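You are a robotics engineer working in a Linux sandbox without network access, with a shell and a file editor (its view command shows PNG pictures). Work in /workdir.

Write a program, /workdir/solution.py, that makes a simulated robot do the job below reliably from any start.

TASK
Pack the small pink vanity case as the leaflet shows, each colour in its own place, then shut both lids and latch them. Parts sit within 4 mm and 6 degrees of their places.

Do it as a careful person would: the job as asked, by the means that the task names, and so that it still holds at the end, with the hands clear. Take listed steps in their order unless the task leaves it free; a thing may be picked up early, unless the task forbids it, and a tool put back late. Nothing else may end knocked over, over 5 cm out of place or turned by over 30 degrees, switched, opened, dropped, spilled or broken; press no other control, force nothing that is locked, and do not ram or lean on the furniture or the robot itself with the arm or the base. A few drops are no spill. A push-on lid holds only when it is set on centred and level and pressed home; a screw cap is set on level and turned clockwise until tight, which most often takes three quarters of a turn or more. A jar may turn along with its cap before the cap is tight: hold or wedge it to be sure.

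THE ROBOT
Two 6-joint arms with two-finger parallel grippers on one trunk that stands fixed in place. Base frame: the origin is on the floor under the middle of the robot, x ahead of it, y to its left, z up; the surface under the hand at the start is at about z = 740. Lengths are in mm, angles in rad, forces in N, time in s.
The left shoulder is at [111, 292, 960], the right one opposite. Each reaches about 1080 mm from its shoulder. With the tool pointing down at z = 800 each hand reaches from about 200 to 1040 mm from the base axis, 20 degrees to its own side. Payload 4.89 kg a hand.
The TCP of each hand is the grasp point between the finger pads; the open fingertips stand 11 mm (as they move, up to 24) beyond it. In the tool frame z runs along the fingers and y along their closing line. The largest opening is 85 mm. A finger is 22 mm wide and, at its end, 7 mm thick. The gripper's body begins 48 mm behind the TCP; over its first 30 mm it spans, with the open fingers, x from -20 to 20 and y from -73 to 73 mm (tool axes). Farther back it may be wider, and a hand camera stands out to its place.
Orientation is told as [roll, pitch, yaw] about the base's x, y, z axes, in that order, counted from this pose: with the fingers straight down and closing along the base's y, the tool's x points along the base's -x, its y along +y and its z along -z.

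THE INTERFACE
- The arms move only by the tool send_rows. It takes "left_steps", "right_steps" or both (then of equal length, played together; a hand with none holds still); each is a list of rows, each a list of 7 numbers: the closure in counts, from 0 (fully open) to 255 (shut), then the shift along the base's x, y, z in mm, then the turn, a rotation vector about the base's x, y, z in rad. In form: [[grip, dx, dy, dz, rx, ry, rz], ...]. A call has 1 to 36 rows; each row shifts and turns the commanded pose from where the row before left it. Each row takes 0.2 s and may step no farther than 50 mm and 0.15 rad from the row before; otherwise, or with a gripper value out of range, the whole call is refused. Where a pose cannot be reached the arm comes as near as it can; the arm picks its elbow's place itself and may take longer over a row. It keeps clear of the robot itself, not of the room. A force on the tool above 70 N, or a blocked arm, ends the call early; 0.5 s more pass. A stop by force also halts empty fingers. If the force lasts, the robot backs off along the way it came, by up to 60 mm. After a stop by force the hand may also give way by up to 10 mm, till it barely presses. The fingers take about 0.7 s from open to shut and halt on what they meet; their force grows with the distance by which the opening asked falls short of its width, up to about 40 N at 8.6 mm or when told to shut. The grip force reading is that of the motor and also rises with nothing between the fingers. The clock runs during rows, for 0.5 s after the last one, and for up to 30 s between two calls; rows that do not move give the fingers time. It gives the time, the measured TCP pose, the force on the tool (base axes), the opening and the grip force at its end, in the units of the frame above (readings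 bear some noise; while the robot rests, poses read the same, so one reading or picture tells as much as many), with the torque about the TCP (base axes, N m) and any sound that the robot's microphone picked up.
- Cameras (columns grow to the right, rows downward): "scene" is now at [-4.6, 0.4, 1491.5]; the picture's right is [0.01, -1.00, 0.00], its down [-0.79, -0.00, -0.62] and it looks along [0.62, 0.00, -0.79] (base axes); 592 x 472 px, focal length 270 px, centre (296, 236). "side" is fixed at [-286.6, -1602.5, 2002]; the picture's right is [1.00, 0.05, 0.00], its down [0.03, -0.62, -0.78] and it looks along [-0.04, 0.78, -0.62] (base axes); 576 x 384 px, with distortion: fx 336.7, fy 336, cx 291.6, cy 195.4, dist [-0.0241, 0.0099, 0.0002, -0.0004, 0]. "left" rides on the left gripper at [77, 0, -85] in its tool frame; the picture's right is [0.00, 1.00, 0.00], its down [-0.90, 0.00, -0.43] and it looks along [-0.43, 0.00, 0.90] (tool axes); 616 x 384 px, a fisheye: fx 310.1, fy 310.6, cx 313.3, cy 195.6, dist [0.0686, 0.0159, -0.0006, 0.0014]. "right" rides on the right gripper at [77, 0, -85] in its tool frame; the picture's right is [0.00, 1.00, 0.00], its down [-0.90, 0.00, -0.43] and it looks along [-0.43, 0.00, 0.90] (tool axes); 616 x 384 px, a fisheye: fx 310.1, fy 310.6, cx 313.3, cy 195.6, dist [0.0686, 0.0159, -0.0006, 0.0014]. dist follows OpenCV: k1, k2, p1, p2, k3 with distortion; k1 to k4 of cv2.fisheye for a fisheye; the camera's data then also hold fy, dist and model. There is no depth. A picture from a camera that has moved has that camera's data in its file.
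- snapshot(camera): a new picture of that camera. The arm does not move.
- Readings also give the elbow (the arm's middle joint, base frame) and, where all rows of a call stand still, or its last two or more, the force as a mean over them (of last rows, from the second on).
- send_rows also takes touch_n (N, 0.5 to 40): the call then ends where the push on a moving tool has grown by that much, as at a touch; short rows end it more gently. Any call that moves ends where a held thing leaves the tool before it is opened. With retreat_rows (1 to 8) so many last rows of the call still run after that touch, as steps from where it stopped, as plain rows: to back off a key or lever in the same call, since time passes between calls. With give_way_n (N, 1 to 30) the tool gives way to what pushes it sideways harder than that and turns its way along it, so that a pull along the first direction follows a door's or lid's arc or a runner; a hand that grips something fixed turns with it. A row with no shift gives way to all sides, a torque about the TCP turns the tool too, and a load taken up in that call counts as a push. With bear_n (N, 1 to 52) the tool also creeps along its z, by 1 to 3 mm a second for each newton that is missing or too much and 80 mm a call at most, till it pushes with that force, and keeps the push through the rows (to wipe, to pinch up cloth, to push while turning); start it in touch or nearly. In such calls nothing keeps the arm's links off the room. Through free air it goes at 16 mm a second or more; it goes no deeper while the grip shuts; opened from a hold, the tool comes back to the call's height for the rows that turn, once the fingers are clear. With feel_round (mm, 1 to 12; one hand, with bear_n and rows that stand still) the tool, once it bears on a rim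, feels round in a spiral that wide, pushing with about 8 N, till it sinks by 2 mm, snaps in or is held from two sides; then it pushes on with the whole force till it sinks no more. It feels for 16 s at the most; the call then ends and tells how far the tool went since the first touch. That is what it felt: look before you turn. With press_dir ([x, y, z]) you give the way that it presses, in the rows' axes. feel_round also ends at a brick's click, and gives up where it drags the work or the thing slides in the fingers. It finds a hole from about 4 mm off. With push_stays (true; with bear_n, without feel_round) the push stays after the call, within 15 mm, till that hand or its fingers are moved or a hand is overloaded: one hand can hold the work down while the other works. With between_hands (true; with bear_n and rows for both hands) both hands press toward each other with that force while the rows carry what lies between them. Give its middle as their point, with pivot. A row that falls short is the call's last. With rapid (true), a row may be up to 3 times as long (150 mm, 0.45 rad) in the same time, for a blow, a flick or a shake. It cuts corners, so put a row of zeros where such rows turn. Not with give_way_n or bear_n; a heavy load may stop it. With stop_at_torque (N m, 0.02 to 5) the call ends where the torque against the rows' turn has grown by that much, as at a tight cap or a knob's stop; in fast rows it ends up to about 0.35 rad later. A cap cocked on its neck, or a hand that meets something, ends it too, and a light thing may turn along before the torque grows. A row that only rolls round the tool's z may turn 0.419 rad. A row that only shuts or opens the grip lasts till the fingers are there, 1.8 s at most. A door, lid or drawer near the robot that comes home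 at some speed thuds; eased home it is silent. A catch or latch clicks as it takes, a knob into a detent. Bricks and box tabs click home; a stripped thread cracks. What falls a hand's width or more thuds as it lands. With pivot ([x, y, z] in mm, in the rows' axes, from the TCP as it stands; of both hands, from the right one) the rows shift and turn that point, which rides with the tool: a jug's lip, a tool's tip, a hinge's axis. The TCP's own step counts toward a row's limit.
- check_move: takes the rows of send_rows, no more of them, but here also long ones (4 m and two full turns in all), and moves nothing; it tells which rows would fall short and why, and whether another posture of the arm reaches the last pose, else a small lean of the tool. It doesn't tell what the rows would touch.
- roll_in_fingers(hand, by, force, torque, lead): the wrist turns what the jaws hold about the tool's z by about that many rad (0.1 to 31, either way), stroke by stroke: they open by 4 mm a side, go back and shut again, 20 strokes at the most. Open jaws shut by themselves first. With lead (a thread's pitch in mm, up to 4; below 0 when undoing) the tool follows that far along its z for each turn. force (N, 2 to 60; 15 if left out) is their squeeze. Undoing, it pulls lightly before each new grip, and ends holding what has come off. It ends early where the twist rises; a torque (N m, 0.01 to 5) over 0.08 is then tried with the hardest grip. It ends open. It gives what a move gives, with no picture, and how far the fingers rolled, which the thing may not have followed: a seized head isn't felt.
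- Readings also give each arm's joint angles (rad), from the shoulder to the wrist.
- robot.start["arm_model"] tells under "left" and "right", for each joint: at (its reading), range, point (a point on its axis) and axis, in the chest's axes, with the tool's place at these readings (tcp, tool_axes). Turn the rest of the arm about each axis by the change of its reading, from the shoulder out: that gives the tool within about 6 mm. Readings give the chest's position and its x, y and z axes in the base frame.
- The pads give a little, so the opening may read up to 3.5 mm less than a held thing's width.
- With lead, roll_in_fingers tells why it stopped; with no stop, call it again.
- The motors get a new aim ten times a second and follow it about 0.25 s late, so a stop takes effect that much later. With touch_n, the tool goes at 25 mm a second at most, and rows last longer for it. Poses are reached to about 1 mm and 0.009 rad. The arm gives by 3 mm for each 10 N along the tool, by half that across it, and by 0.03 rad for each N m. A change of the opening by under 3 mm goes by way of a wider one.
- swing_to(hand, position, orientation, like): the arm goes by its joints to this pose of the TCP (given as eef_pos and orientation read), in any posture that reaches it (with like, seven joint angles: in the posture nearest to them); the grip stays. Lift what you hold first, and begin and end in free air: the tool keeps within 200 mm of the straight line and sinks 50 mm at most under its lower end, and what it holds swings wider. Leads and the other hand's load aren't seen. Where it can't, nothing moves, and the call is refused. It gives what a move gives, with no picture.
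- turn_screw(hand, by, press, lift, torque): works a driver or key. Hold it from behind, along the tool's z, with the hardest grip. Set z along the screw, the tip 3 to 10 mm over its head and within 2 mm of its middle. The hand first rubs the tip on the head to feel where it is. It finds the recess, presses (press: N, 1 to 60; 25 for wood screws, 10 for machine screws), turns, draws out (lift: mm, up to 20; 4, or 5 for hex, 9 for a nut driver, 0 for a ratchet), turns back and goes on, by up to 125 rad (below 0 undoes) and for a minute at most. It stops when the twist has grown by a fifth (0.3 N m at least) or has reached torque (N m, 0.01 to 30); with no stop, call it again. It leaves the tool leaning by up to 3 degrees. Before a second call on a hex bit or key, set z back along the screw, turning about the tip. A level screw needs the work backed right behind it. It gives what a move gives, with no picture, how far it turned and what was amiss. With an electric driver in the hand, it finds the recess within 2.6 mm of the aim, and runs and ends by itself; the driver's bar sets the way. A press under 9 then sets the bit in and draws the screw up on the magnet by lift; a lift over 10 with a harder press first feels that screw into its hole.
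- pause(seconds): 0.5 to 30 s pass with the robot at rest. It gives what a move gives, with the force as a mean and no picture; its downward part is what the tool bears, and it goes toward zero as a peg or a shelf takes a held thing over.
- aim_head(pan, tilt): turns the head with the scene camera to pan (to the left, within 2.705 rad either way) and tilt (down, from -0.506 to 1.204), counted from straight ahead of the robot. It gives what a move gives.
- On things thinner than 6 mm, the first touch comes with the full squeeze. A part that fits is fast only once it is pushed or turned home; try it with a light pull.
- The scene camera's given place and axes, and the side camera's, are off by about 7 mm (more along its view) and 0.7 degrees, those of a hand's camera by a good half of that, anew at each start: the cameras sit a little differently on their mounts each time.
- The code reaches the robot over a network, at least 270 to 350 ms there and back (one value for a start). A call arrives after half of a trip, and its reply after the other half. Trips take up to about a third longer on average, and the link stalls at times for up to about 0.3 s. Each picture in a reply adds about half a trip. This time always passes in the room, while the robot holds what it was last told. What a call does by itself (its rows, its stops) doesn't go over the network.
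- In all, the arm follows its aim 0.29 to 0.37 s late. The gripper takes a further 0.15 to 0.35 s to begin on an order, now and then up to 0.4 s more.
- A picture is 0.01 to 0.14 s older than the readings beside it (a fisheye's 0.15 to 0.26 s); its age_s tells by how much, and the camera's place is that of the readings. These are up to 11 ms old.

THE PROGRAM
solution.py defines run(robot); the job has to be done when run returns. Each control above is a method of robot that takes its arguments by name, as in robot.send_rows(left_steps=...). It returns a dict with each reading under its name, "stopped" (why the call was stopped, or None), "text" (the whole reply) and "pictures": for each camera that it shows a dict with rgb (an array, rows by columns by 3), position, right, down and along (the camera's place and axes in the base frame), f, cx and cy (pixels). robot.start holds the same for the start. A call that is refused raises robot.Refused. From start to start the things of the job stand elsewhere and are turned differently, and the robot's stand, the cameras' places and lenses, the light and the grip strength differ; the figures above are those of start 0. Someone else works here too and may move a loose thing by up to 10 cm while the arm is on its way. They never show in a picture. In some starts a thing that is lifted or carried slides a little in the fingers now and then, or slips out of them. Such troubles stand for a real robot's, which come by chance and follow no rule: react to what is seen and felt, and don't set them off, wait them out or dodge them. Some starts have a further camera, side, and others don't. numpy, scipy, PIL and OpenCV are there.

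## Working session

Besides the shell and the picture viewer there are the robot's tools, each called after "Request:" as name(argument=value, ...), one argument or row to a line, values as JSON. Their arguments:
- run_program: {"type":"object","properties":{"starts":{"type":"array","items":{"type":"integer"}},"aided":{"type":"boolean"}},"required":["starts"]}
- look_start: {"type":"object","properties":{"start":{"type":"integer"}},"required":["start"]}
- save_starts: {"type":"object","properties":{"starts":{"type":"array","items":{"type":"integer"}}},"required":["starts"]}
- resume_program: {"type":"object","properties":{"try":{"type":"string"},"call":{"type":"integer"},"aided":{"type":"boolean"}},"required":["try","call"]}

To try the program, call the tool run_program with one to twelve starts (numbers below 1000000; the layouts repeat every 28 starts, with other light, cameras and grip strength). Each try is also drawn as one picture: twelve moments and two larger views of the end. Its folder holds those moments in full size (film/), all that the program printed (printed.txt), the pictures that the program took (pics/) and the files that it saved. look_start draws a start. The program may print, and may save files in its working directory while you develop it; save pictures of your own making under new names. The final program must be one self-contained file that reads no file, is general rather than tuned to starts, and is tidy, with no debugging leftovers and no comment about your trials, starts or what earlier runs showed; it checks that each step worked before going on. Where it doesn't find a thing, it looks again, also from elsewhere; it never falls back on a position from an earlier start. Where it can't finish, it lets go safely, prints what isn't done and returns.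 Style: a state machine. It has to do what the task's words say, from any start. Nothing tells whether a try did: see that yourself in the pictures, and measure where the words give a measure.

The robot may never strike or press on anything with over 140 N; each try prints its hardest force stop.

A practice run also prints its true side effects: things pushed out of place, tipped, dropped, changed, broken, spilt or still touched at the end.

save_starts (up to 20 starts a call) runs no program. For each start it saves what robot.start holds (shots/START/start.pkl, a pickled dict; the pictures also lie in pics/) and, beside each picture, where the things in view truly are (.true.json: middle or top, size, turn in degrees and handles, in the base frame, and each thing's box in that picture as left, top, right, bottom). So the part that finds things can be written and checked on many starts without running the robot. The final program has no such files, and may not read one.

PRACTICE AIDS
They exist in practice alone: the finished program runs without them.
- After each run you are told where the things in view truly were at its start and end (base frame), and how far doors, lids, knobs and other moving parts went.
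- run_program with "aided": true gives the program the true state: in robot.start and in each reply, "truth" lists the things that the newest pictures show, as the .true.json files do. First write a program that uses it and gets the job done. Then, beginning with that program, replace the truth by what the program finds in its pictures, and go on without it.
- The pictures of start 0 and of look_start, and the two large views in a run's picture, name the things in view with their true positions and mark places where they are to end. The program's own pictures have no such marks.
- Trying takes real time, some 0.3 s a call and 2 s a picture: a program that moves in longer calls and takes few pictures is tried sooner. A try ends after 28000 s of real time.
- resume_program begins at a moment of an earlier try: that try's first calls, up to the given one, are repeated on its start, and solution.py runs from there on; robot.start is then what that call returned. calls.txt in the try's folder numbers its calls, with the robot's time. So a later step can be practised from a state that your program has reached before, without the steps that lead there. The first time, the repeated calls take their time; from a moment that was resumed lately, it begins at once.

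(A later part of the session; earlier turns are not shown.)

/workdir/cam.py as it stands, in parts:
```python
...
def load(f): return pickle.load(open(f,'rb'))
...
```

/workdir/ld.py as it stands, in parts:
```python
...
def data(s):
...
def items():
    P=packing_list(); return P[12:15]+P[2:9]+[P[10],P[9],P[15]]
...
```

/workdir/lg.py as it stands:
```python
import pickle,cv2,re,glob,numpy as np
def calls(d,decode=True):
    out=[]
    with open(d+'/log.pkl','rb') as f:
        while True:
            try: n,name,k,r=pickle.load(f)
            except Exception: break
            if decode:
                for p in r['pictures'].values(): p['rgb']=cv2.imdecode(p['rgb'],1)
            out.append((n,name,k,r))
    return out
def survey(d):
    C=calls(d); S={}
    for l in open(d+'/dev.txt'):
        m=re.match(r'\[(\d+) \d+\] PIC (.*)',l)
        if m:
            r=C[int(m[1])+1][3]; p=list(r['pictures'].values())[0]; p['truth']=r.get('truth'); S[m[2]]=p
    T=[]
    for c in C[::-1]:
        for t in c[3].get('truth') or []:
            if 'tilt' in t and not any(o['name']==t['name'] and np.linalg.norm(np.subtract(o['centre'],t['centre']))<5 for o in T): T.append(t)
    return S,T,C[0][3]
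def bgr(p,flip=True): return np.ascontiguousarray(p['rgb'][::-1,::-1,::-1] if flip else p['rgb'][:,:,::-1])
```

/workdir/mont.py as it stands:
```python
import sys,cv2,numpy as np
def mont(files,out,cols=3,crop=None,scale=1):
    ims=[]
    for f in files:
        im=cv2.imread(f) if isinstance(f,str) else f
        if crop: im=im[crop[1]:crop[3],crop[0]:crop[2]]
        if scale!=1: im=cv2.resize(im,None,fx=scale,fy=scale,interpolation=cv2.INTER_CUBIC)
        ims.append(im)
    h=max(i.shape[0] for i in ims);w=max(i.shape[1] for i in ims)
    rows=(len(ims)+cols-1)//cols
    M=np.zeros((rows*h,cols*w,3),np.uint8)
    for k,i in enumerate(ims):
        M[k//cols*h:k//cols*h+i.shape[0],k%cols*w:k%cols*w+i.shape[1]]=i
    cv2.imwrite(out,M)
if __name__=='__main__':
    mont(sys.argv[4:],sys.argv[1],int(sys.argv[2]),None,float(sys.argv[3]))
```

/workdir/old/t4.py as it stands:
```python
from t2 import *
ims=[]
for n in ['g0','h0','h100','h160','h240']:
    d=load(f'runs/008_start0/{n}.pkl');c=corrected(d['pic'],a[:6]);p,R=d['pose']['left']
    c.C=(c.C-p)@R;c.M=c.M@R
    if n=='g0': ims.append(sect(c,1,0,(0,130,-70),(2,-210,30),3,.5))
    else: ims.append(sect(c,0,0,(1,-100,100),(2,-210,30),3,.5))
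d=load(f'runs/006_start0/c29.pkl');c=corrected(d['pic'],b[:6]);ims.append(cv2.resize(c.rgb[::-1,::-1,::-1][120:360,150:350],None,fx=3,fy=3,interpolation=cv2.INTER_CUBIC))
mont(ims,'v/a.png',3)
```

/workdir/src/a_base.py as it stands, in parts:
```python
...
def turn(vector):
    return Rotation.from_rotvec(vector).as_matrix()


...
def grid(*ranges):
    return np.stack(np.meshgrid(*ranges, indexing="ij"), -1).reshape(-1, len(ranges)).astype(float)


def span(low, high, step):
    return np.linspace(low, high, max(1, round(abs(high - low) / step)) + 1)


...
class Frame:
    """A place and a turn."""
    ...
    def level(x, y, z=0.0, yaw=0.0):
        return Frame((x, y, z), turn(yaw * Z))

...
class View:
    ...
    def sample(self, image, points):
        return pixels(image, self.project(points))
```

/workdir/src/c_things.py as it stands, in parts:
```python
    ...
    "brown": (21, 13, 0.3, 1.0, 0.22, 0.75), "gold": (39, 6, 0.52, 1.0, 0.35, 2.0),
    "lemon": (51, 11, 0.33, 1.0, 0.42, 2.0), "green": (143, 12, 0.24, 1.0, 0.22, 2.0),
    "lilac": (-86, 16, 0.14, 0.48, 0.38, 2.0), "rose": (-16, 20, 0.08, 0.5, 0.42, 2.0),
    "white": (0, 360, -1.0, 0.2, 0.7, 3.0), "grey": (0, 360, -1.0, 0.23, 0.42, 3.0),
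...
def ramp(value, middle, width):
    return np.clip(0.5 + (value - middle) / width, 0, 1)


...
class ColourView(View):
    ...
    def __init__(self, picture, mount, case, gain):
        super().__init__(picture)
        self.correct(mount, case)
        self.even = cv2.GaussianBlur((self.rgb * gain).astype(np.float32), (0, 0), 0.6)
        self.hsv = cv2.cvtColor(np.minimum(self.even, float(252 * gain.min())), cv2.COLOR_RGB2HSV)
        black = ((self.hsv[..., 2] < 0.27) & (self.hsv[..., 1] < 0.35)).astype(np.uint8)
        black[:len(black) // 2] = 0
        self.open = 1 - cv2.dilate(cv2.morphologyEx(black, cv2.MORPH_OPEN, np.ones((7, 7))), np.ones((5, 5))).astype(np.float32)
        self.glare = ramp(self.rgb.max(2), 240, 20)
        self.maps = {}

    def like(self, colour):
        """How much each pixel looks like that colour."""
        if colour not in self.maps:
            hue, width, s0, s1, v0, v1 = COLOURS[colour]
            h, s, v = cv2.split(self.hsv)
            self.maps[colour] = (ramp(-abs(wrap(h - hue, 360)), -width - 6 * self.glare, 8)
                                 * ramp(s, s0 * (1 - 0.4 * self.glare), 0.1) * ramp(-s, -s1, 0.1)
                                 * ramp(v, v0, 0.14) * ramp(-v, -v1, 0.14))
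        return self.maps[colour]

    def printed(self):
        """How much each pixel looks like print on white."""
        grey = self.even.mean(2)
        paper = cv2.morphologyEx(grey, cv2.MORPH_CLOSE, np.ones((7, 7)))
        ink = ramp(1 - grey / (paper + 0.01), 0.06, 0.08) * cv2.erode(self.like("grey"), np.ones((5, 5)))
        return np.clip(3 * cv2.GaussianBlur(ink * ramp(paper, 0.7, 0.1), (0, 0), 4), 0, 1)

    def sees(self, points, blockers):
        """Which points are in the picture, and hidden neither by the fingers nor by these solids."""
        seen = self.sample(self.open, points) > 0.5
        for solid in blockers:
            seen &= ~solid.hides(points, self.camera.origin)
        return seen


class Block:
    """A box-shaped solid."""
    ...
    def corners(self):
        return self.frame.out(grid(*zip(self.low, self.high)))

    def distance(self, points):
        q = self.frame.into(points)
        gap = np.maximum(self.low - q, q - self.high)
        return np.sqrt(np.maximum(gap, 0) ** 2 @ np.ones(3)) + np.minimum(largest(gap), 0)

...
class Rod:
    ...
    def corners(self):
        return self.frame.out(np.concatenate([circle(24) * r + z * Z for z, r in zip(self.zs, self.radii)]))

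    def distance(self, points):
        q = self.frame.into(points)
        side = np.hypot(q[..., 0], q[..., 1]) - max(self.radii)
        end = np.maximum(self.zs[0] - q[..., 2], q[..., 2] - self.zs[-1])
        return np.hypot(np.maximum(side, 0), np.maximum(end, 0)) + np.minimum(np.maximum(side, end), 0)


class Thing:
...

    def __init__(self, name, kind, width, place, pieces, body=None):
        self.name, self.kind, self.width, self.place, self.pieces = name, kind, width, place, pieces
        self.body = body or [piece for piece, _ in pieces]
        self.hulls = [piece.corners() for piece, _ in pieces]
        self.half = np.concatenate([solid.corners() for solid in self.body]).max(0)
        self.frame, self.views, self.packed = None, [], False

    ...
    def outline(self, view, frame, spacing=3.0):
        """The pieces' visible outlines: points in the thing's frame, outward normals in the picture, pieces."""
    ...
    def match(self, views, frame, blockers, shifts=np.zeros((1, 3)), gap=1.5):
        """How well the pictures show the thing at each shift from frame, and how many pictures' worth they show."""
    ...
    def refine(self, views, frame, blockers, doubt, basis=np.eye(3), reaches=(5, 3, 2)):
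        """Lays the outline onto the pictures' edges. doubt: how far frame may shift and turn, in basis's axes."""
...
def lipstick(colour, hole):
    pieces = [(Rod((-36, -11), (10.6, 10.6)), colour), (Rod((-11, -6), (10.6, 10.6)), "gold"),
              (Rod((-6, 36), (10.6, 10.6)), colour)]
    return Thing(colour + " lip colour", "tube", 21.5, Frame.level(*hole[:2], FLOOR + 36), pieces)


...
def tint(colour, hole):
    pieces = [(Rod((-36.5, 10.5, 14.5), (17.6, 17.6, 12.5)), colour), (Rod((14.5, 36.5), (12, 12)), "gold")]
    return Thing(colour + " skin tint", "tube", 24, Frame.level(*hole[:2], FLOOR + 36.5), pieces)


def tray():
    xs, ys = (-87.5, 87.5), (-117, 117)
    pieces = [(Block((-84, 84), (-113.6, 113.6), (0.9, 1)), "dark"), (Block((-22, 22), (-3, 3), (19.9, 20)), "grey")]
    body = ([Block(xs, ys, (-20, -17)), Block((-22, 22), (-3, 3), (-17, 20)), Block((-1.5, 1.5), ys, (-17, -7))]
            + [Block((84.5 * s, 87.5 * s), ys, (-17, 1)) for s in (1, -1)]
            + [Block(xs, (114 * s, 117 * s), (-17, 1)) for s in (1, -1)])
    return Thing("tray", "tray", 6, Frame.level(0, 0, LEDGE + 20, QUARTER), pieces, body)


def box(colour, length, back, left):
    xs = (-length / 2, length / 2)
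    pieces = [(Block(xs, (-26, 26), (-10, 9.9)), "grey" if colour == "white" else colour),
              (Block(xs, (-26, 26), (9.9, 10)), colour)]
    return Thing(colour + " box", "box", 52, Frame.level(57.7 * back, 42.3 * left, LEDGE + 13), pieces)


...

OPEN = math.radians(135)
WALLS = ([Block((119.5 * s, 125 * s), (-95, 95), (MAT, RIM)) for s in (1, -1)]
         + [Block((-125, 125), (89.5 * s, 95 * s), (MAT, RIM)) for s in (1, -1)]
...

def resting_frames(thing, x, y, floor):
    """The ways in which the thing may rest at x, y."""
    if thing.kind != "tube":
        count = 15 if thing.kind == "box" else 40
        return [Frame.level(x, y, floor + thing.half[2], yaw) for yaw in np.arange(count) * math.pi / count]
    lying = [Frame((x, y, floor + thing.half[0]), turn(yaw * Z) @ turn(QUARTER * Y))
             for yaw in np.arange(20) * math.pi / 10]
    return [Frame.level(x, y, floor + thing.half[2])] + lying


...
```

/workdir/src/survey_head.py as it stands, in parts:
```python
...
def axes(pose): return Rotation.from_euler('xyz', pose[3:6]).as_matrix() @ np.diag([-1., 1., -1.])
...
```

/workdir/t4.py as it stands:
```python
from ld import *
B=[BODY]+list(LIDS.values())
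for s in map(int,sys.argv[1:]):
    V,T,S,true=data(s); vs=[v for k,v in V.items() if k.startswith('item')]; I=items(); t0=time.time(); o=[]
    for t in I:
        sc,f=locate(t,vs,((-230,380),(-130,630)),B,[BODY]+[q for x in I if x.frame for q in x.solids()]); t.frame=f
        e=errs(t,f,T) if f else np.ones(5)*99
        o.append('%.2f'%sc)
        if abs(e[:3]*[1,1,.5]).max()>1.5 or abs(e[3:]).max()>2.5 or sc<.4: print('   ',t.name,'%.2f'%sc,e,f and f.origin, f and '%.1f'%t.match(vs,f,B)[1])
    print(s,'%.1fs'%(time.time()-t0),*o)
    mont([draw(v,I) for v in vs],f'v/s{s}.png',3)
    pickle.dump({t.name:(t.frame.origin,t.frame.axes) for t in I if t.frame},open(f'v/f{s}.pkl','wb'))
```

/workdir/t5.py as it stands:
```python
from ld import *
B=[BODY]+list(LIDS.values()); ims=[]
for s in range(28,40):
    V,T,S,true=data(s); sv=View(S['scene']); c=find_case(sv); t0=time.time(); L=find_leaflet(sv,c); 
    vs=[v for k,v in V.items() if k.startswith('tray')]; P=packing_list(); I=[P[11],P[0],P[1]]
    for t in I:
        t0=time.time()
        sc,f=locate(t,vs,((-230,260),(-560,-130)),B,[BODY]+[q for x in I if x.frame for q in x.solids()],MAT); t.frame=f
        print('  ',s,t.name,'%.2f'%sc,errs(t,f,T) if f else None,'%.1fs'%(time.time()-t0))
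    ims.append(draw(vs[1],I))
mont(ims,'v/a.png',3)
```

View /workdir/v/a.png

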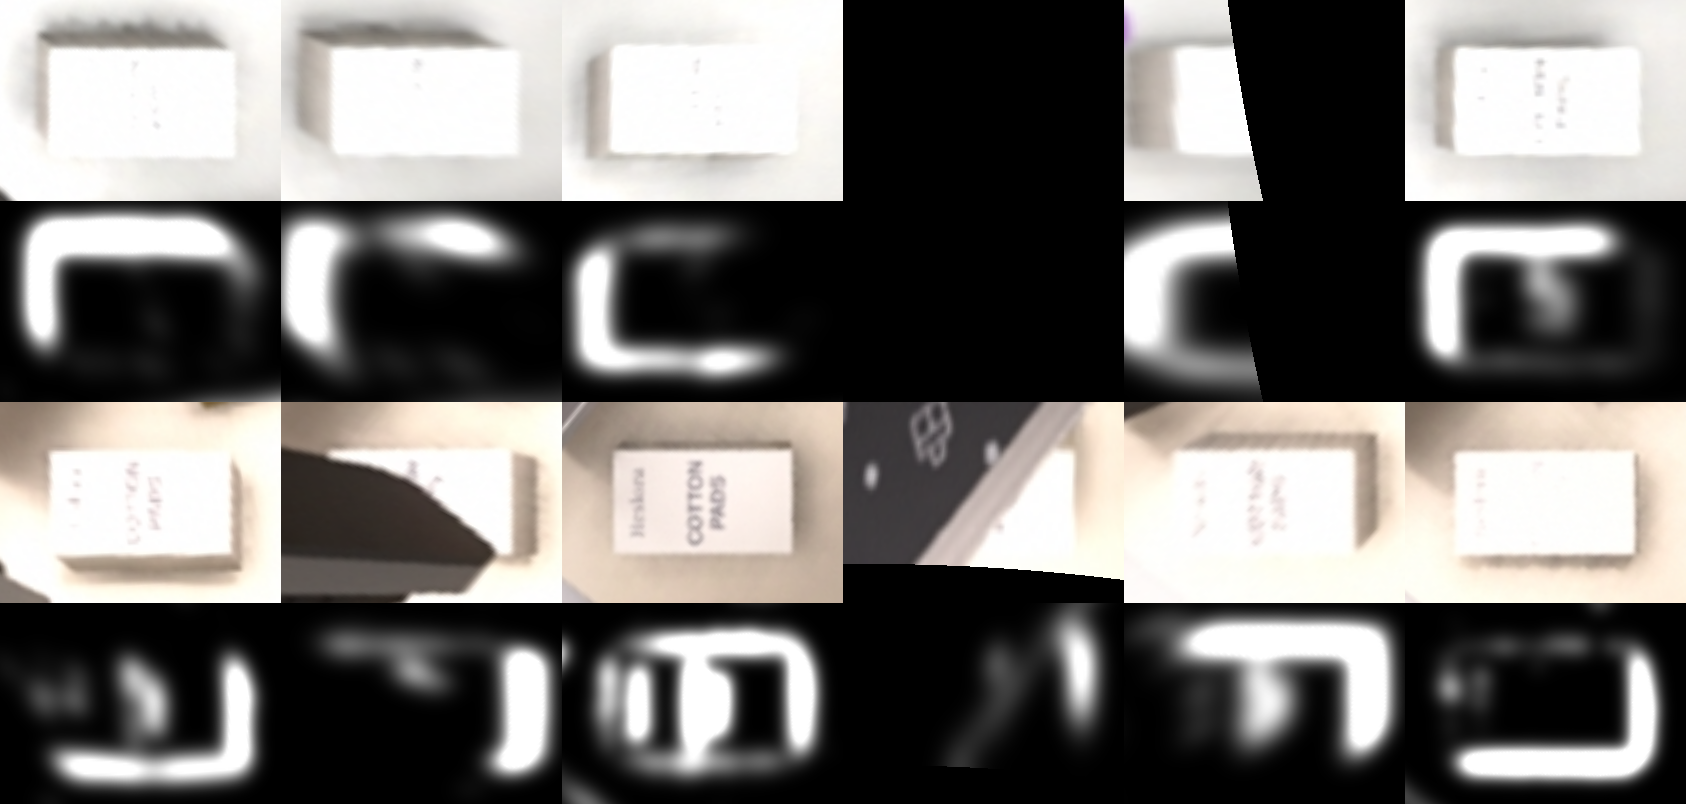

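```bash
cd /workdir && export OMP_NUM_THREADS=1 OPENBLAS_NUM_THREADS=1 && python - <<'EOF'
s=open('src/c_things.py').read()
a=s.index('    def printed(self):'); b=s.index('    def sees(')
s=s[:a]+'''    def standing_out(self, colour):
        """Where that colour shows. White, like the table's own, shows only as the bright side of an edge."""
        if colour != "white":
            return self.like(colour)
        grey = self.even.mean(2)
        return ramp(grey / (cv2.GaussianBlur(grey, (0, 0), 4) + 0.01), 1, 0.04) * self.like("grey")

'''+s[b:]
a=s.index('def resting_frames')
s=s[:a]+'''def footprint(half, yaw):
    """A filter, in cells of the map, that answers to a patch with this rectangular outline."""
    cells = CELL * np.arange(-(max(half) // CELL) - 6, max(half) // CELL + 7)
    gap = Block((-half[0], half[0]), (-half[1], half[1]), (-99, 99), Frame.level(0, 0, 0, yaw)).distance(
        grid(cells, cells, [0])).reshape(len(cells), -1)
    return -gap * np.exp(-(gap / 6) ** 2)


def likely_spots(thing, views, area, blockers, floor):
    """Where the pictures agree on a patch of the thing's colour and size: x, y and yaw, the likeliest first."""
    colour = thing.pieces[-1 if thing.kind == "box" else 0][1]
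    heights = {"tube": (12, 26, 50), "box": (20,), "tray": (21,), "divider": (45,)}[thing.kind]
    if colour == "cream":
        colour, heights = "gold", (12, 26, 62)
    xs, ys = (np.arange(*limits, CELL) for limits in area)
    points = grid(xs, ys, floor + np.array(heights))
    total, count = np.zeros(len(points)), np.zeros(len(points))
    for view in views:
        seen = view.sees(points, blockers)
        total += seen * np.nan_to_num(view.sample(view.standing_out(colour), points))
        count += seen
    agreed = ((total / (count + 0.5)) ** 2).reshape(len(xs), len(ys), -1).max(2)
    yaws = np.arange(45) * math.pi / 45
    if thing.kind == "tube":
        answers = np.array([cv2.GaussianBlur(agreed, (0, 0), 7 / CELL)])
    else:
        answers = np.array([cv2.filter2D(agreed, -1, footprint(np.maximum(thing.half[:2], 7), yaw)) for yaw in yaws])
    best = answers.max(0)
    tops = np.argwhere((best == cv2.dilate(best, np.ones((7, 7)))) & (best > 0.02))
    return [(xs[i], ys[j], yaws[answers[:, i, j].argmax()]) for i, j in sorted(tops, key=lambda top: -best[tuple(top)])]


def settle(thing, views, frames, blockers, reach):
    """The best fit of a resting thing that starts near one of these frames, with its score."""
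    shifts = grid(span(-reach, reach, 4.5), span(-reach, reach, 4.5), [0])
    near = sorted((view for view in views if view.sees(frames[0].origin, blockers)),
                  key=lambda view: np.linalg.norm(view.camera.origin - frames[0].origin))[:3]
    starts = []
    for frame in frames:
        scores = thing.match(near, frame, blockers, shifts, 3.0)[0]
        starts.append((scores.max(), Frame(frame.origin + shifts[scores.argmax()], frame.axes)))
    fits = []
    for _, frame in starts[:1] + sorted(starts[1:], key=lambda start: -start[0])[:2]:
        standing = thing.kind == "tube" and frame.axes[2, 2] > 0.9
        doubt = (10, 10, 3) + ((0.005, 0.005, 1e-4) if standing else (0.02, 0.02, 0.3))
        frame = thing.refine(views, frame, blockers, doubt, reaches=(6, 4, 3, 2))
        fits.append((thing.match(views, frame, blockers)[0][0], frame))
    return max(fits, key=lambda fit: fit[0])


def locate(thing, views, area, blockers, taken, floor=(TABLE + MAT) / 2):
    """Searches the area for the thing, away from the solids that are taken. Gives the best score and frame."""
    spots = [spot for spot in likely_spots(thing, views, area, blockers, floor)
             if not any(solid.distance(np.r_[spot[:2], solid.frame.origin[2]]) < 2 for solid in taken)]
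    best = 0.0, None
    for x, y, yaw in spots[:4]:
        frames, reach = [Frame.level(x, y, floor + thing.half[2], yaw)], 9
        if thing.kind == "tube":
            reach = 27 if thing.pieces[0][1] == "cream" else 18
            frames += [lying(x, y, floor + thing.half[0], way) for way in np.arange(20) * math.pi / 10]
        score, frame = settle(thing, views, frames, blockers, reach)
        if score > best[0] and not any(solid.distance(frame.origin) < 5 for solid in taken):
            best = score, frame
        if best[0] > 0.55:
            break
    return best


def lying(x, y, z, yaw):
    """The frame of a tube on its side, with its top toward yaw."""
    return Frame((x, y, z), turn(yaw * Z) @ turn(QUARTER * Y))


'''
s=s.replace('OPEN = math.radians(135)\n','CELL = 4.0\nOPEN = math.radians(135)\n')
open('src/c_things.py','w').write(s)
EOF
timeout 500 python t5.py | grep -v "^case\|^leaf"; (timeout 500 python t4.py 28 29 30 31 32 33 > o1.txt 2>&1 & timeout 500 python t4.py 34 35 36 37 38 39 > o2.txt 2>&1; wait); cat o1.txt o2.txt
```

```text
   28 tray 0.91 [ 0.1   0.71 -1.57  0.53 -0.07] 0.4s
   28 back divider 0.61 [ 0.91  0.37  1.49 -0.43 -0.17] 0.3s
   28 front divider 0.73 [ 0.21  0.49 -1.2   0.42 -0.2 ] 0.3s
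   29 tray 0.90 [ 0.01 -0.04 -0.71  0.33  0.19] 0.4s
   29 back divider 0.58 [ 1.04  0.08 -0.19 -0.99 -0.03] 0.3s
   29 front divider 0.75 [ 0.8   0.03 -1.64  0.46 -0.13] 0.3s
   30 tray 0.91 [-0.18  0.46 -0.08  0.38  0.18] 0.2s
   30 back divider 0.71 [-0.47  0.3   0.14  0.05 -0.24] 0.3s
   30 front divider 0.53 [ 0.5   0.5   1.54 -0.62 -0.27] 0.3s
   31 tray 0.83 [-0.12  0.02 -0.46  0.44 -0.32] 0.3s
   31 back divider 0.58 [ 0.43 -0.13  0.77 -0.64 -0.08] 0.2s
   31 front divider 0.75 [ 0.02  0.16 -1.3  -0.08 -0.11] 0.3s
   32 tray 0.89 [-0.09  0.24 -0.11  0.4  -0.15] 0.4s
   32 back divider 0.73 [-0.01  0.19 -0.97  0.26 -0.19] 0.4s
   32 front divider 0.50 [ 0.4   0.14  1.41 -0.47 -0.13] 0.4s
   33 tray 0.90 [ 0.28  0.2  -0.82  0.37  0.06] 0.2s
   33 back divider 0.63 [ 1.16 -0.03  0.37 -0.65 -0.19] 0.2s
   33 front divider 0.75 [ 1.04 -0.1  -1.92  0.65 -0.17] 0.2s
   34 tray 0.90 [ 0.18  0.23 -0.52  0.38  0.17] 0.3s
   34 back divider 0.69 [-1.83 -0.08  4.8  -0.26 -0.17] 0.2s
   34 front divider 0.72 [ 0.05  0.37 -1.28 -0.05 -0.25] 0.2s
   35 tray 0.90 [-0.33  0.34 -0.56  0.02  0.32] 0.3s
   35 back divider 0.55 [ 0.5   0.07  1.42 -0.49 -0.2 ] 0.2s
   35 front divider 0.73 [-0.27  0.24 -0.01  0.36 -0.19] 0.2s
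   36 tray 0.90 [-0.44  0.46 -0.81  0.53  0.39] 0.2s
   36 back divider 0.72 [ 0.08  0.13  0.15  0.79 -0.2 ] 0.2s
   36 front divider 0.53 [ 0.71 -0.11  2.17 -0.65 -0.1 ] 0.3s
   37 tray 0.90 [ 0.    0.32  0.38  0.26 -0.12] 0.3s
   37 back divider 0.59 [ 0.48  0.28  1.53 -0.81 -0.04] 0.2s
   37 front divider 0.74 [ 0.04  0.15 -0.47  0.16 -0.28] 0.2s
   38 tray 0.90 [-0.04  0.2  -0.21  0.34  0.06] 0.3s
   38 back divider 0.64 [-2.    0.05  5.01 -0.75 -0.01] 0.2s
   38 front divider 0.73 [-0.69  0.36  0.75  0.58 -0.18] 0.2s
   39 tray 0.91 [-0.11  0.47 -0.45  0.34  0.11] 0.3s
   39 back divider 0.58 [ 0.7   0.5   0.56 -0.58 -0.04] 0.2s
   39 front divider 0.74 [ 0.1   0.4  -1.    0.03 -0.17] 0.2s
    brown skin tint 0.40 [-0.08  0.4   1.4   1.45  0.  ] [-37.08 505.4  759.4 ] 3.7
28 12.1s 0.78 0.77 0.81 0.50 0.49 0.49 0.68 0.63 0.62 0.65 0.40 0.65 0.80
29 11.2s 0.69 0.45 0.47 0.67 0.44 0.47 0.75 0.64 0.58 0.76 0.42 0.50 0.71
    purple lip colour 0.39 [-0.16 -0.23  1.75  0.08  0.  ] [-152.16  404.77  783.75] 3.0
30 17.2s 0.75 0.70 0.76 0.54 0.46 0.39 0.47 0.73 0.62 0.77 0.45 0.59 0.76
31 16.2s 0.70 0.86 0.69 0.58 0.62 0.42 0.51 0.63 0.76 0.60 0.59 0.57 0.87
    lilac box 0.83 [ 0.16  0.76  0.28 -2.71  0.22] [-109.84  458.76  755.28] 3.3
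32 18.1s 0.78 0.69 0.83 0.53 0.51 0.48 0.51 0.80 0.51 0.60 0.58 0.67 0.89
33 21.2s 0.69 0.74 0.71 0.66 0.53 0.75 0.74 0.75 0.66 0.67 0.43 0.50 0.88
    green box 0.72 [ 0.09  0.97 -1.45 -4.31 -0.04] [157.09 461.97 753.55] 4.6
    lemon box 0.17 [ 29.06 -10.88   0.36   1.04 -88.32] [-14.94 227.12 756.36] 4.9
    lilac box 0.22 [-0.03 -0.23 -0.72  0.66  0.12] [109.97 263.77 755.28] 4.8
    pink lip colour 0.30 [-0.47  0.02  0.77  0.05  0.  ] [-129.47  366.02  782.77] 4.0
    cream skin tint 0.40 [-0.38  0.27  1.4   0.09  0.  ] [-149.38  425.27  783.4 ] 3.3
34 13.5s 0.72 0.17 0.22 0.54 0.30 0.56 0.43 0.79 0.76 0.54 0.45 0.40 0.71
35 14.1s 0.77 0.80 0.82 0.46 0.42 0.47 0.53 0.76 0.54 0.84 0.54 0.57 0.82
    red lip colour 0.35 [-0.2  -0.23  0.34  0.01  0.  ] [-88.2  342.77 782.34] 4.0
    brown skin tint 0.36 [ 0.08 -0.36  2.33  0.09  0.  ] [-88.92 475.64 778.33] 3.0
36 16.6s 0.49 0.61 0.57 0.35 0.43 0.64 0.55 0.61 0.66 0.56 0.36 0.43 0.81
37 19.0s 0.77 0.74 0.63 0.43 0.47 0.72 0.53 0.82 0.71 0.62 0.52 0.56 0.83
    red lip colour 0.39 [ 0.09 -0.14  0.44  0.09  0.  ] [-94.91 313.86 782.44] 5.0
38 14.6s 0.59 0.59 0.81 0.39 0.66 0.63 0.64 0.52 0.59 0.80 0.63 0.65 0.87
    blue nail lacquer 0.48 [  0.25 -21.55  24.29 -89.87   0.  ] [  4.25 490.45 778.29] 3.9
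39 19.2s 0.63 0.68 0.60 0.60 0.44 0.51 0.65 0.62 0.67 0.48 0.49 0.68 0.76
```

```bash
cd /workdir && export OMP_NUM_THREADS=1 OPENBLAS_NUM_THREADS=1 && cat > t7.py <<'EOF'
from ld import *
B=[BODY]+list(LIDS.values()); ims=[]
for s,key,col in ((34,'hoop','lemon'),(34,'brow','lilac'),(29,'hoop','lemon'),(29,'brow','lilac')):
  V,T,S,true=data(s); t=[t for t in T if key in t['name']][0]; F=Frame.level(*t['c'][:2],t['c'][2],np.radians(t['yaw']-90))
  vs=[v for k,v in V.items() if k.startswith('item')]
  for v in vs:
        us=span(-70,70,.6);vv=span(-45,45,.6);P=F.out(us[None,:,None]*X-vv[:,None,None]*Y+10*Z)
        ims.append(np.r_[np.nan_to_num(v.sample(v.rgb,P))[:,:,::-1],np.nan_to_num(v.sample(v.like(col),P))[:,:,None]*[255,255,255]].astype(np.uint8))
        q=F.out([35 if col=='lilac' else 28,18,10]); print(s,col,v.sample(v.rgb,q),v.sample(v.hsv,q),'mat',v.sample(v.rgb,F.out([0,50,-10])),v.sample(v.hsv,F.out([0,50,-10])))
mont(ims,'v/a.png',6)
EOF
python t7.py 2>&1 | grep -v Warn
```

```text
34 lemon [254.89 254.89 200.17] [60.    0.07  0.93] mat [254.64 254.64 254.77] [0.   0.   0.93]
34 lemon [254.62 254.62 174.98] [60.    0.18  0.93] mat [254.99 254.99 252.11] [0.   0.   0.93]
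34 lemon [255.   254.59 192.61] [60.    0.1   0.93] mat [254.43 254.66 238.74] [0.   0.   0.93]
34 lemon [69.11 62.11 57.39] [339.7    0.04   0.25] mat [223.4  206.94 185.59] [48.03  0.02  0.84]
34 lemon [254.46 253.89 185.42] [60.    0.13  0.93] mat [254.82 254.19 250.78] [0.   0.   0.93]
34 lemon [254.65 254.25 211.4 ] [60.    0.01  0.93] mat [255. 255. 255.] [0.   0.   0.93]
34 lilac [255.   201.81 255.  ] [300.     0.14   0.93] mat [254.58 255.   231.05] [0.   0.   0.93]
34 lilac [253.04 190.29 252.45] [297.05   0.2    0.93] mat [58.   45.27 35.78] [24.52  0.28  0.21]
34 lilac [255.   204.47 254.72] [300.     0.13   0.93] mat [254.22 247.9  208.62] [60.    0.03  0.93]
34 lilac [152.31 138.07 125.56] [7.46 0.04 0.55] mat [68.92 62.92 58.92] [289.91   0.02   0.25]
34 lilac [254.38 195.81 254.38] [300.     0.17   0.93] mat [254.12 254.56 225.  ] [0.   0.   0.93]
34 lilac [254.09 254.87 255.  ] [0.   0.   0.93] mat [254.47 254.93 230.31] [0.   0.   0.93]
29 lemon [254.92 254.92 177.41] [60.    0.28  1.04] mat [255. 255. 237.] [60.    0.04  1.04]
29 lemon [255.   254.06 165.14] [60.    0.33  1.04] mat [254.64 242.37 217.37] [40.17  0.12  1.04]
29 lemon [254.38 254.38 188.06] [60.    0.24  1.04] mat [254.46 254.42 241.42] [60.    0.02  1.04]
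29 lemon [114.11 109.27 104.61] [16.03  0.06  0.46] mat [54.38 54.43 53.97] [249.29   0.01   0.23]
29 lemon [253.62 254.06 169.28] [60.    0.31  1.04] mat [255.   244.12 219.09] [43.9   0.11  1.04]
29 lemon [254.6  254.6  235.69] [60.    0.04  1.04] mat [255.   254.84 230.  ] [60.    0.07  1.04]
29 lilac [244.48 187.48 254.08] [294.2    0.25   1.04] mat [254.64 254.02 231.09] [60.    0.06  1.04]
29 lilac [226.67 174.33 254.66] [281.11   0.31   1.04] mat [44.32 40.02 34.69] [31.61  0.2   0.19]
29 lilac [254.51 208.   254.82] [300.     0.18   1.04] mat [255.   254.63 228.99] [60.    0.07  1.04]
29 lilac [95.83 92.01 89.73] [135.69   0.04   0.42] mat [59.   58.44 59.44] [262.9    0.04   0.25]
29 lilac [235.34 182.36 254.98] [286.27   0.28   1.04] mat [254.86 246.46 220.26] [47.29  0.11  1.04]
29 lilac [255.  255.  254.7] [0.   0.   1.04] mat [253.73 253.02 226.99] [60.    0.07  1.04]
```

View /workdir/v/a.png

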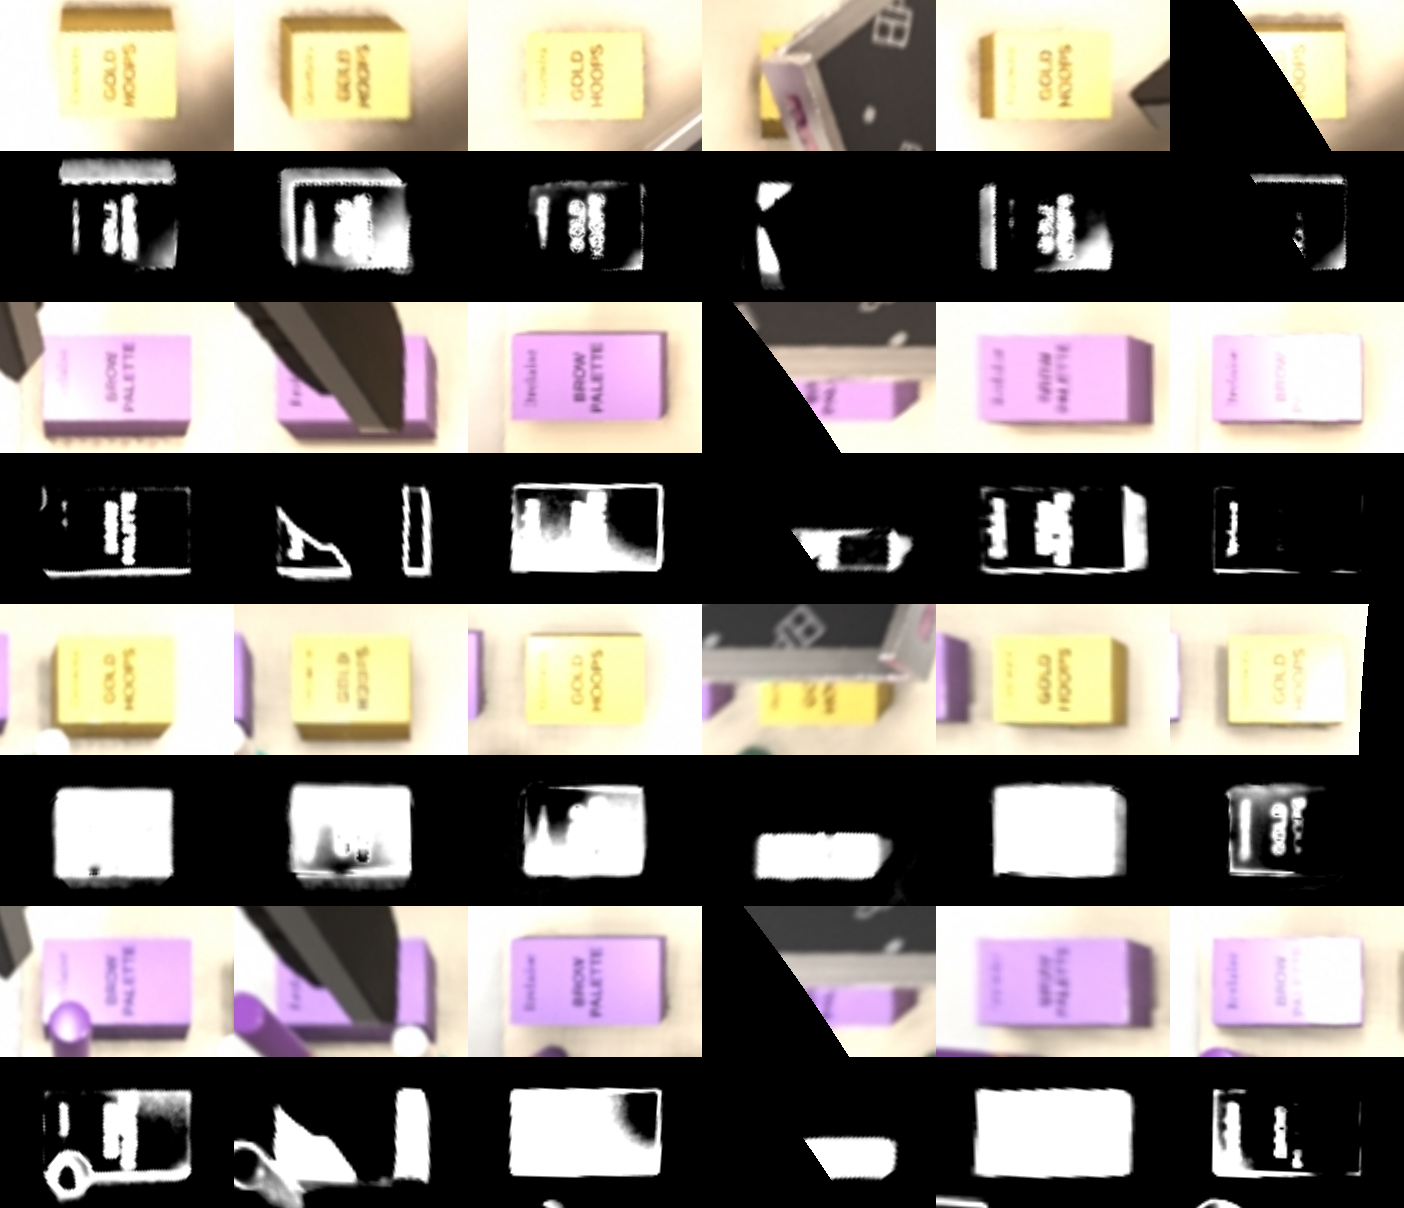

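```bash
cd /workdir && export OMP_NUM_THREADS=1 OPENBLAS_NUM_THREADS=1 && python - <<'EOF'
s=open('src/c_things.py').read()
s=s.replace("self.glare = ramp(self.rgb.max(2), 240, 20)","self.glare = ramp(np.sort(self.rgb, 2), 243, 20) @ np.float32([0, 2, 1])")
s=s.replace("s0 * (1 - 0.4 * self.glare)","s0 * 0.64 ** self.glare")
s=s.replace('"lilac": (-86, 16, 0.14, 0.48','"lilac": (-84, 16, 0.14, 0.58').replace('"lemon": (51, 11,','"lemon": (49, 12,')
s=s.replace('''    colour = thing.pieces[-1 if thing.kind == "box" else 0][1]
    heights = {"tube": (12, 26, 50), "box": (20,), "tray": (21,), "divider": (45,)}[thing.kind]
    if colour == "cream":
        colour, heights = "gold", (12, 26, 62)
''','''    piece, colour = thing.telling
    middle = piece.corners()[:, 2].mean() + thing.half[2]
    heights = {"tube": (thing.half[0], middle), "divider": (45,)}.get(thing.kind, (middle,))
''')
s=s.replace('''        self.frame, self.views, self.packed''','''        self.telling = pieces[telling]
        self.frame, self.views, self.packed''').replace("place, pieces, body=None):","place, pieces, telling=0, body=None):")
s=s.replace('''21.5, Frame.level(*hole[:2], FLOOR + 36), pieces)''','''21.5, Frame.level(*hole[:2], FLOOR + 36), pieces, 2)''')
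s=s.replace('''FLOOR + 36.5), pieces)''','''FLOOR + 36.5), pieces,
                 int(colour == "cream"))''')
s=s.replace("QUARTER), pieces, body)","QUARTER), pieces, 0, body)").replace("LEDGE + 13), pieces)","LEDGE + 13), pieces, 1)")
s=s.replace('''        frames, reach = [Frame.level(x, y, floor + thing.half[2], yaw)], 9
        if thing.kind == "tube":
            reach = 27 if thing.pieces[0][1] == "cream" else 18
            frames += [lying(x, y, floor + thing.half[0], way) for way in np.arange(20) * math.pi / 10]
        score, frame = settle(thing, views, frames, blockers, reach)
''','''        frames = [Frame.level(x, y, floor + thing.half[2], yaw)]
        if thing.kind == "tube":
            middle = Frame(-thing.telling[0].corners().mean(0))
            frames += [lying(x, y, floor + thing.half[0], way) @ middle for way in np.arange(20) * math.pi / 10]
        score, frame = settle(thing, views, frames, blockers, 18 if thing.kind == "tube" else 9)
''')
open('src/c_things.py','w').write(s)
EOF
(timeout 500 python t4.py 28 29 30 31 32 33 > o1.txt 2>&1 & timeout 500 python t4.py 34 35 36 37 38 39 > o2.txt 2>&1; wait); cat o1.txt o2.txt
```

```text
    brown skin tint 0.40 [-0.06  0.38  1.55  1.46  0.  ] [-37.06 505.38 759.55] 3.7
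28 20.6s 0.78 0.88 0.81 0.49 0.49 0.49 0.68 0.63 0.62 0.65 0.40 0.65 0.80
29 19.4s 0.69 0.56 0.55 0.67 0.44 0.47 0.75 0.64 0.58 0.76 0.43 0.51 0.71
    purple lip colour 0.39 [-0.16 -0.3   1.7   0.09  0.  ] [-152.16  404.7   783.7 ] 3.0
30 15.2s 0.75 0.79 0.76 0.54 0.46 0.39 0.46 0.73 0.63 0.76 0.46 0.59 0.76
31 15.7s 0.70 0.90 0.71 0.57 0.62 0.42 0.51 0.63 0.76 0.60 0.58 0.57 0.87
    lilac box 0.84 [ 0.16  0.76  0.29 -2.71  0.23] [-109.84  458.76  755.29] 3.3
32 14.1s 0.78 0.77 0.84 0.53 0.51 0.48 0.51 0.80 0.51 0.60 0.59 0.67 0.89
33 15.0s 0.69 0.81 0.72 0.66 0.53 0.75 0.74 0.75 0.66 0.67 0.43 0.50 0.88
    green box 0.72 [ 0.09  0.97 -1.45 -4.31 -0.04] [157.09 461.97 753.55] 4.6
    pink lip colour 0.30 [-0.46  0.02  0.78  0.04  0.  ] [-129.46  366.02  782.78] 4.0
    cream skin tint 0.39 [-0.4   0.27  1.44  0.09  0.  ] [-149.4   425.27  783.44] 3.3
34 21.7s 0.72 0.49 0.48 0.53 0.30 0.57 0.42 0.79 0.78 0.54 0.45 0.39 0.71
35 22.1s 0.77 0.86 0.82 0.46 0.42 0.47 0.52 0.76 0.54 0.84 0.54 0.57 0.82
    red lip colour 0.35 [-0.19 -0.16  0.4   0.01  0.  ] [-88.19 342.84 782.4 ] 4.0
    brown skin tint 0.36 [ 0.15 -0.33  2.1   0.11  0.  ] [-88.85 475.67 778.1 ] 3.0
36 17.1s 0.49 0.68 0.59 0.35 0.43 0.64 0.53 0.61 0.67 0.56 0.36 0.43 0.81
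37 17.8s 0.77 0.80 0.66 0.43 0.47 0.72 0.53 0.82 0.71 0.62 0.52 0.56 0.83
    red lip colour 0.39 [ 0.09 -0.14  0.46  0.08  0.  ] [-94.91 313.86 782.46] 5.0
38 10.8s 0.59 0.66 0.81 0.39 0.67 0.63 0.63 0.52 0.59 0.80 0.63 0.65 0.87
39 14.2s 0.63 0.74 0.62 0.60 0.45 0.51 0.65 0.62 0.67 0.89 0.49 0.68 0.76
```

```bash
cd /workdir && export OMP_NUM_THREADS=1 OPENBLAS_NUM_THREADS=1 && python - <<'EOF'
import pickle,json,glob,numpy as np
s=pickle.load(open('shots/0/start.pkl','rb'))
for side in('left','right'):
    m=s['arm_model'][side]
    for k,v in m.items():
        if isinstance(v,list) and isinstance(v[0],dict):
            for j in v: print(j)
        else: print(k,v)
print(json.load(open('shots/0/pics/000_scene.true.json')).__repr__()[:900])
EOF
cat old/*lid* 2>/dev/null | head -80; ls old; cat lib1.py | head -120
```

```text
at [-0.37769, 0.17261, 0.0, 1.66033, 1.83294, 1.5708, -0.37769]
range [[-2.96706, 2.96706], [-1.65806, 1.95477], [0.0, 0.0], [0.03491, 2.86234], [-1.15192, 4.76475], [-2.96706, 2.96706], [-3.05433, 3.05433]]
point [[60.0, 420.0, 0.0], [110.9, 291.7, 0.0], [110.9, 291.7, 0.0], [130.5, 440.4, 418.7], [482.4, 580.0, 317.1], [529.2, 462.0, 317.1], [622.2, 498.9, 217.1]]
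axis [[0.0, 0.0, -1.0], [-0.3688, 0.9295, 0.0], [0.0, 0.0, 0.0], [-0.3688, 0.9295, 0.0], [0.3688, -0.9295, 0.0], [0.9295, 0.3688, 0.0], [0.0, 0.0, 1.0]]
slides [False, False, False, False, False, False, False]
tcp [622.2, 498.8, 75.0]
tool_axes [[-1.0, 0.0, 0.0], [0.0, 1.0, 0.0], [0.0, 0.0, -1.0]]
at [0.37298, 0.22515, 0.0, 1.48144, 1.70711, 1.57097, 0.3728]
range [[-2.96706, 2.96706], [-1.65806, 1.95477], [0.0, 0.0], [0.03491, 2.86234], [-1.15192, 4.76475], [-2.96706, 2.96706], [-3.05433, 3.05433]]
point [[60.0, -420.0, 0.0], [9.7, -291.5, 0.0], [9.7, -291.5, 0.0], [145.8, -378.9, 414.3], [507.5, -237.4, 361.2], [461.2, -119.1, 361.2], [554.4, -82.7, 261.3]]
axis [[0.0, 0.0, 1.0], [-0.3643, 0.9313, 0.0], [0.0, 0.0, 0.0], [-0.3643, 0.9313, 0.0], [0.3643, -0.9313, 0.0], [-0.9313, -0.3643, -0.0005], [0.0005, 0.0001, -1.0]]
slides [False, False, False, False, False, False, False]
tcp [554.5, -82.7, 119.2]
tool_axes [[-1.0, -0.0001, -0.0005], [-0.0001, 1.0, 0.0001], [0.0005, 0.0001, -1.0]]
{'time_s': 0.0, 'things': [{'name': 'case divider', 'centre': [646.0, -367.0, 776.0], 'size': [178.0, 3.0, 60.0], 'yaw': -90.0, 'tilt': 2, 'foot_top_z': [746.0, 806.0], 'box': [375, 209, 427, 222]}, {'name': 'case divider', 'centre': [684.0, -367.0, 776.0], 'size': [178.0, 3.0, 60.0], 'yaw': -90.0, 'tilt': 2, 'foot_top_z': [746.0, 806.0], 'box': [374, 202, 424, 214]}, {'name': 'matte lip colour', 'centre': [565.0, 168.0, 782.0], 'size': [22.0, 22.0, 72.0], 'yaw': -179.0, 'tilt': 0, 'foot_top_z': [746.0, 818.0], 'box': [245, 221, 252, 238]}, {'name': 'matte lip colour', 'centre': [520.0, 482.0, 776.0], 'size': [22.0, 22.0, 72.0], 'yaw': 51.0, 'tilt': 0, 'foot_top_z': [740.0, 812.0], 'box': [148, 231, 162, 246]}, {'name': 'matte lip colour', 'centre': [585.0, 230.0, 782.0], 'size': [22.0, 22.0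, 72.0], 'yaw': -17.0, 'tilt': 0, 'foot_top_z': [746.0, 818.0], 'box': [228, 216, 238, 234]}, {'na
ba.py
c_things_v1.py
lib0.py
t1.py
t3.py
t4.py
t5.py
t7.py
t8.py
import numpy as np, cv2, pickle, math
from scipy.spatial.transform import Rotation as Rot
np.set_printoptions(precision=2,suppress=True,linewidth=150)
R0=np.diag([-1.,1.,-1.])
def rv(v): return Rot.from_rotvec(v).as_matrix()
def ori(roll=0,pitch=0,yaw=0): return Rot.from_euler('xyz',[roll,pitch,yaw]).as_matrix()@R0
CAMP=np.array([77.,0,-85]); CAMA=math.atan2(0.4318,0.902)
def campose(C,look,yaw=0):
    R=ori(0,-(look-CAMA),yaw)
    return np.array(C,float)-R@CAMP,R
def lookat(T,dist,look,yaw):
    a=np.array([math.sin(look)*math.cos(yaw),math.sin(look)*math.sin(yaw),-math.cos(look)])
    return campose(np.array(T,float)-dist*a,look,yaw)
class Arm:
    def __init__(s,robot,h):
        s.r=robot;s.h=h;s.last=robot.start;s.p,s.R=s.pose();s.g=int(np.clip((85-s.last[h+'_opening'])*3,0,255))
        if s.last[h+'_finger_force']>5: s.g=255
    def pose(s): return np.array(s.last[s.h+'_eef_pos'],float), ori(*s.last[s.h+'_orientation'])
    @property
    def F(s): return np.array(s.last[s.h+'_ft_force'])
    def show(s,tag):
        p,R=s.pose(); print(tag,'t',s.last['t'],'p',p,'e',p-s.p,1000*Rot.from_matrix(R@s.R.T).as_rotvec(),'F',s.F,'M',s.last[s.h+'_moment'],'w',s.last[s.h+'_opening'],s.last[s.h+'_finger_force'],(s.last['stopped'] or '')[:70],[l for l in s.last['text'].split('\n') if ':' not in l or 'sound' in l or 'heard' in l])
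    def path(s,poses,step=40,astep=.12,**k):
        rows=[];p0,Ra=s.p,s.R
        for p,R in poses:
            R=Ra if R is None else R
            d=np.array(p,float)-p0; w=Rot.from_matrix(R@Ra.T).as_rotvec()
            n=max(1,math.ceil(np.linalg.norm(d)/step),math.ceil(np.linalg.norm(w)/astep))
            rows+=[[s.g,*map(float,d/n),*map(float,w/n)]]*n; p0,Ra=np.array(p,float),R
        for i in range(0,len(rows),36):
            s.last=s.r.send_rows(**{s.h+'_steps':rows[i:i+36]},**k)
            if s.last['stopped']:
                s.p,s.R=s.pose(); return False
        s.p,s.R=p0,Ra; return True
    def go(s,p,R=None,**k): return s.path([(p,R)],**k)
    def by(s,d,**k): return s.go(s.p+d,**k)
    def trim(s,n=2):
        for i in range(n):
            p,R=s.pose();d=s.p-p;w=Rot.from_matrix(s.R@R.T).as_rotvec()
            if np.linalg.norm(d)<.5 and np.linalg.norm(w)<.004: break
            s.last=s.r.send_rows(**{s.h+'_steps':[[s.g,*map(float,d*.35),*map(float,w*.35)]]*2})
    def grip(s,w):
        s.g=int(np.clip(round((85-w)*3),0,255)); s.last=s.r.send_rows(**{s.h+'_steps':[[s.g,0,0,0,0,0,0]]})
    def snap(s,name,c=None):
        c=c or s.h
        r=s.r.snapshot(camera=c); p=r['pictures'][c]
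        pickle.dump({'pic':p,'truth':r.get('truth'),'pose':{s.h:s.pose()}},open(name+'.pkl','wb'))
        cv2.imwrite(name+'.png',p['rgb'][:,:,::-1]); s.truth=r.get('truth'); return p
    def tr(s,w):
        for t in s.truth or []:
            if w in t['name']: print('   truth',t['name'],t['centre'],t['yaw'],t['tilt'],t['foot_top_z'])
CY=0.0062;CR=rv([0,0,CY]);CP=np.array([533.4,-45.2,0])
def W(*p): return CP+CR@np.array(p,float)
```

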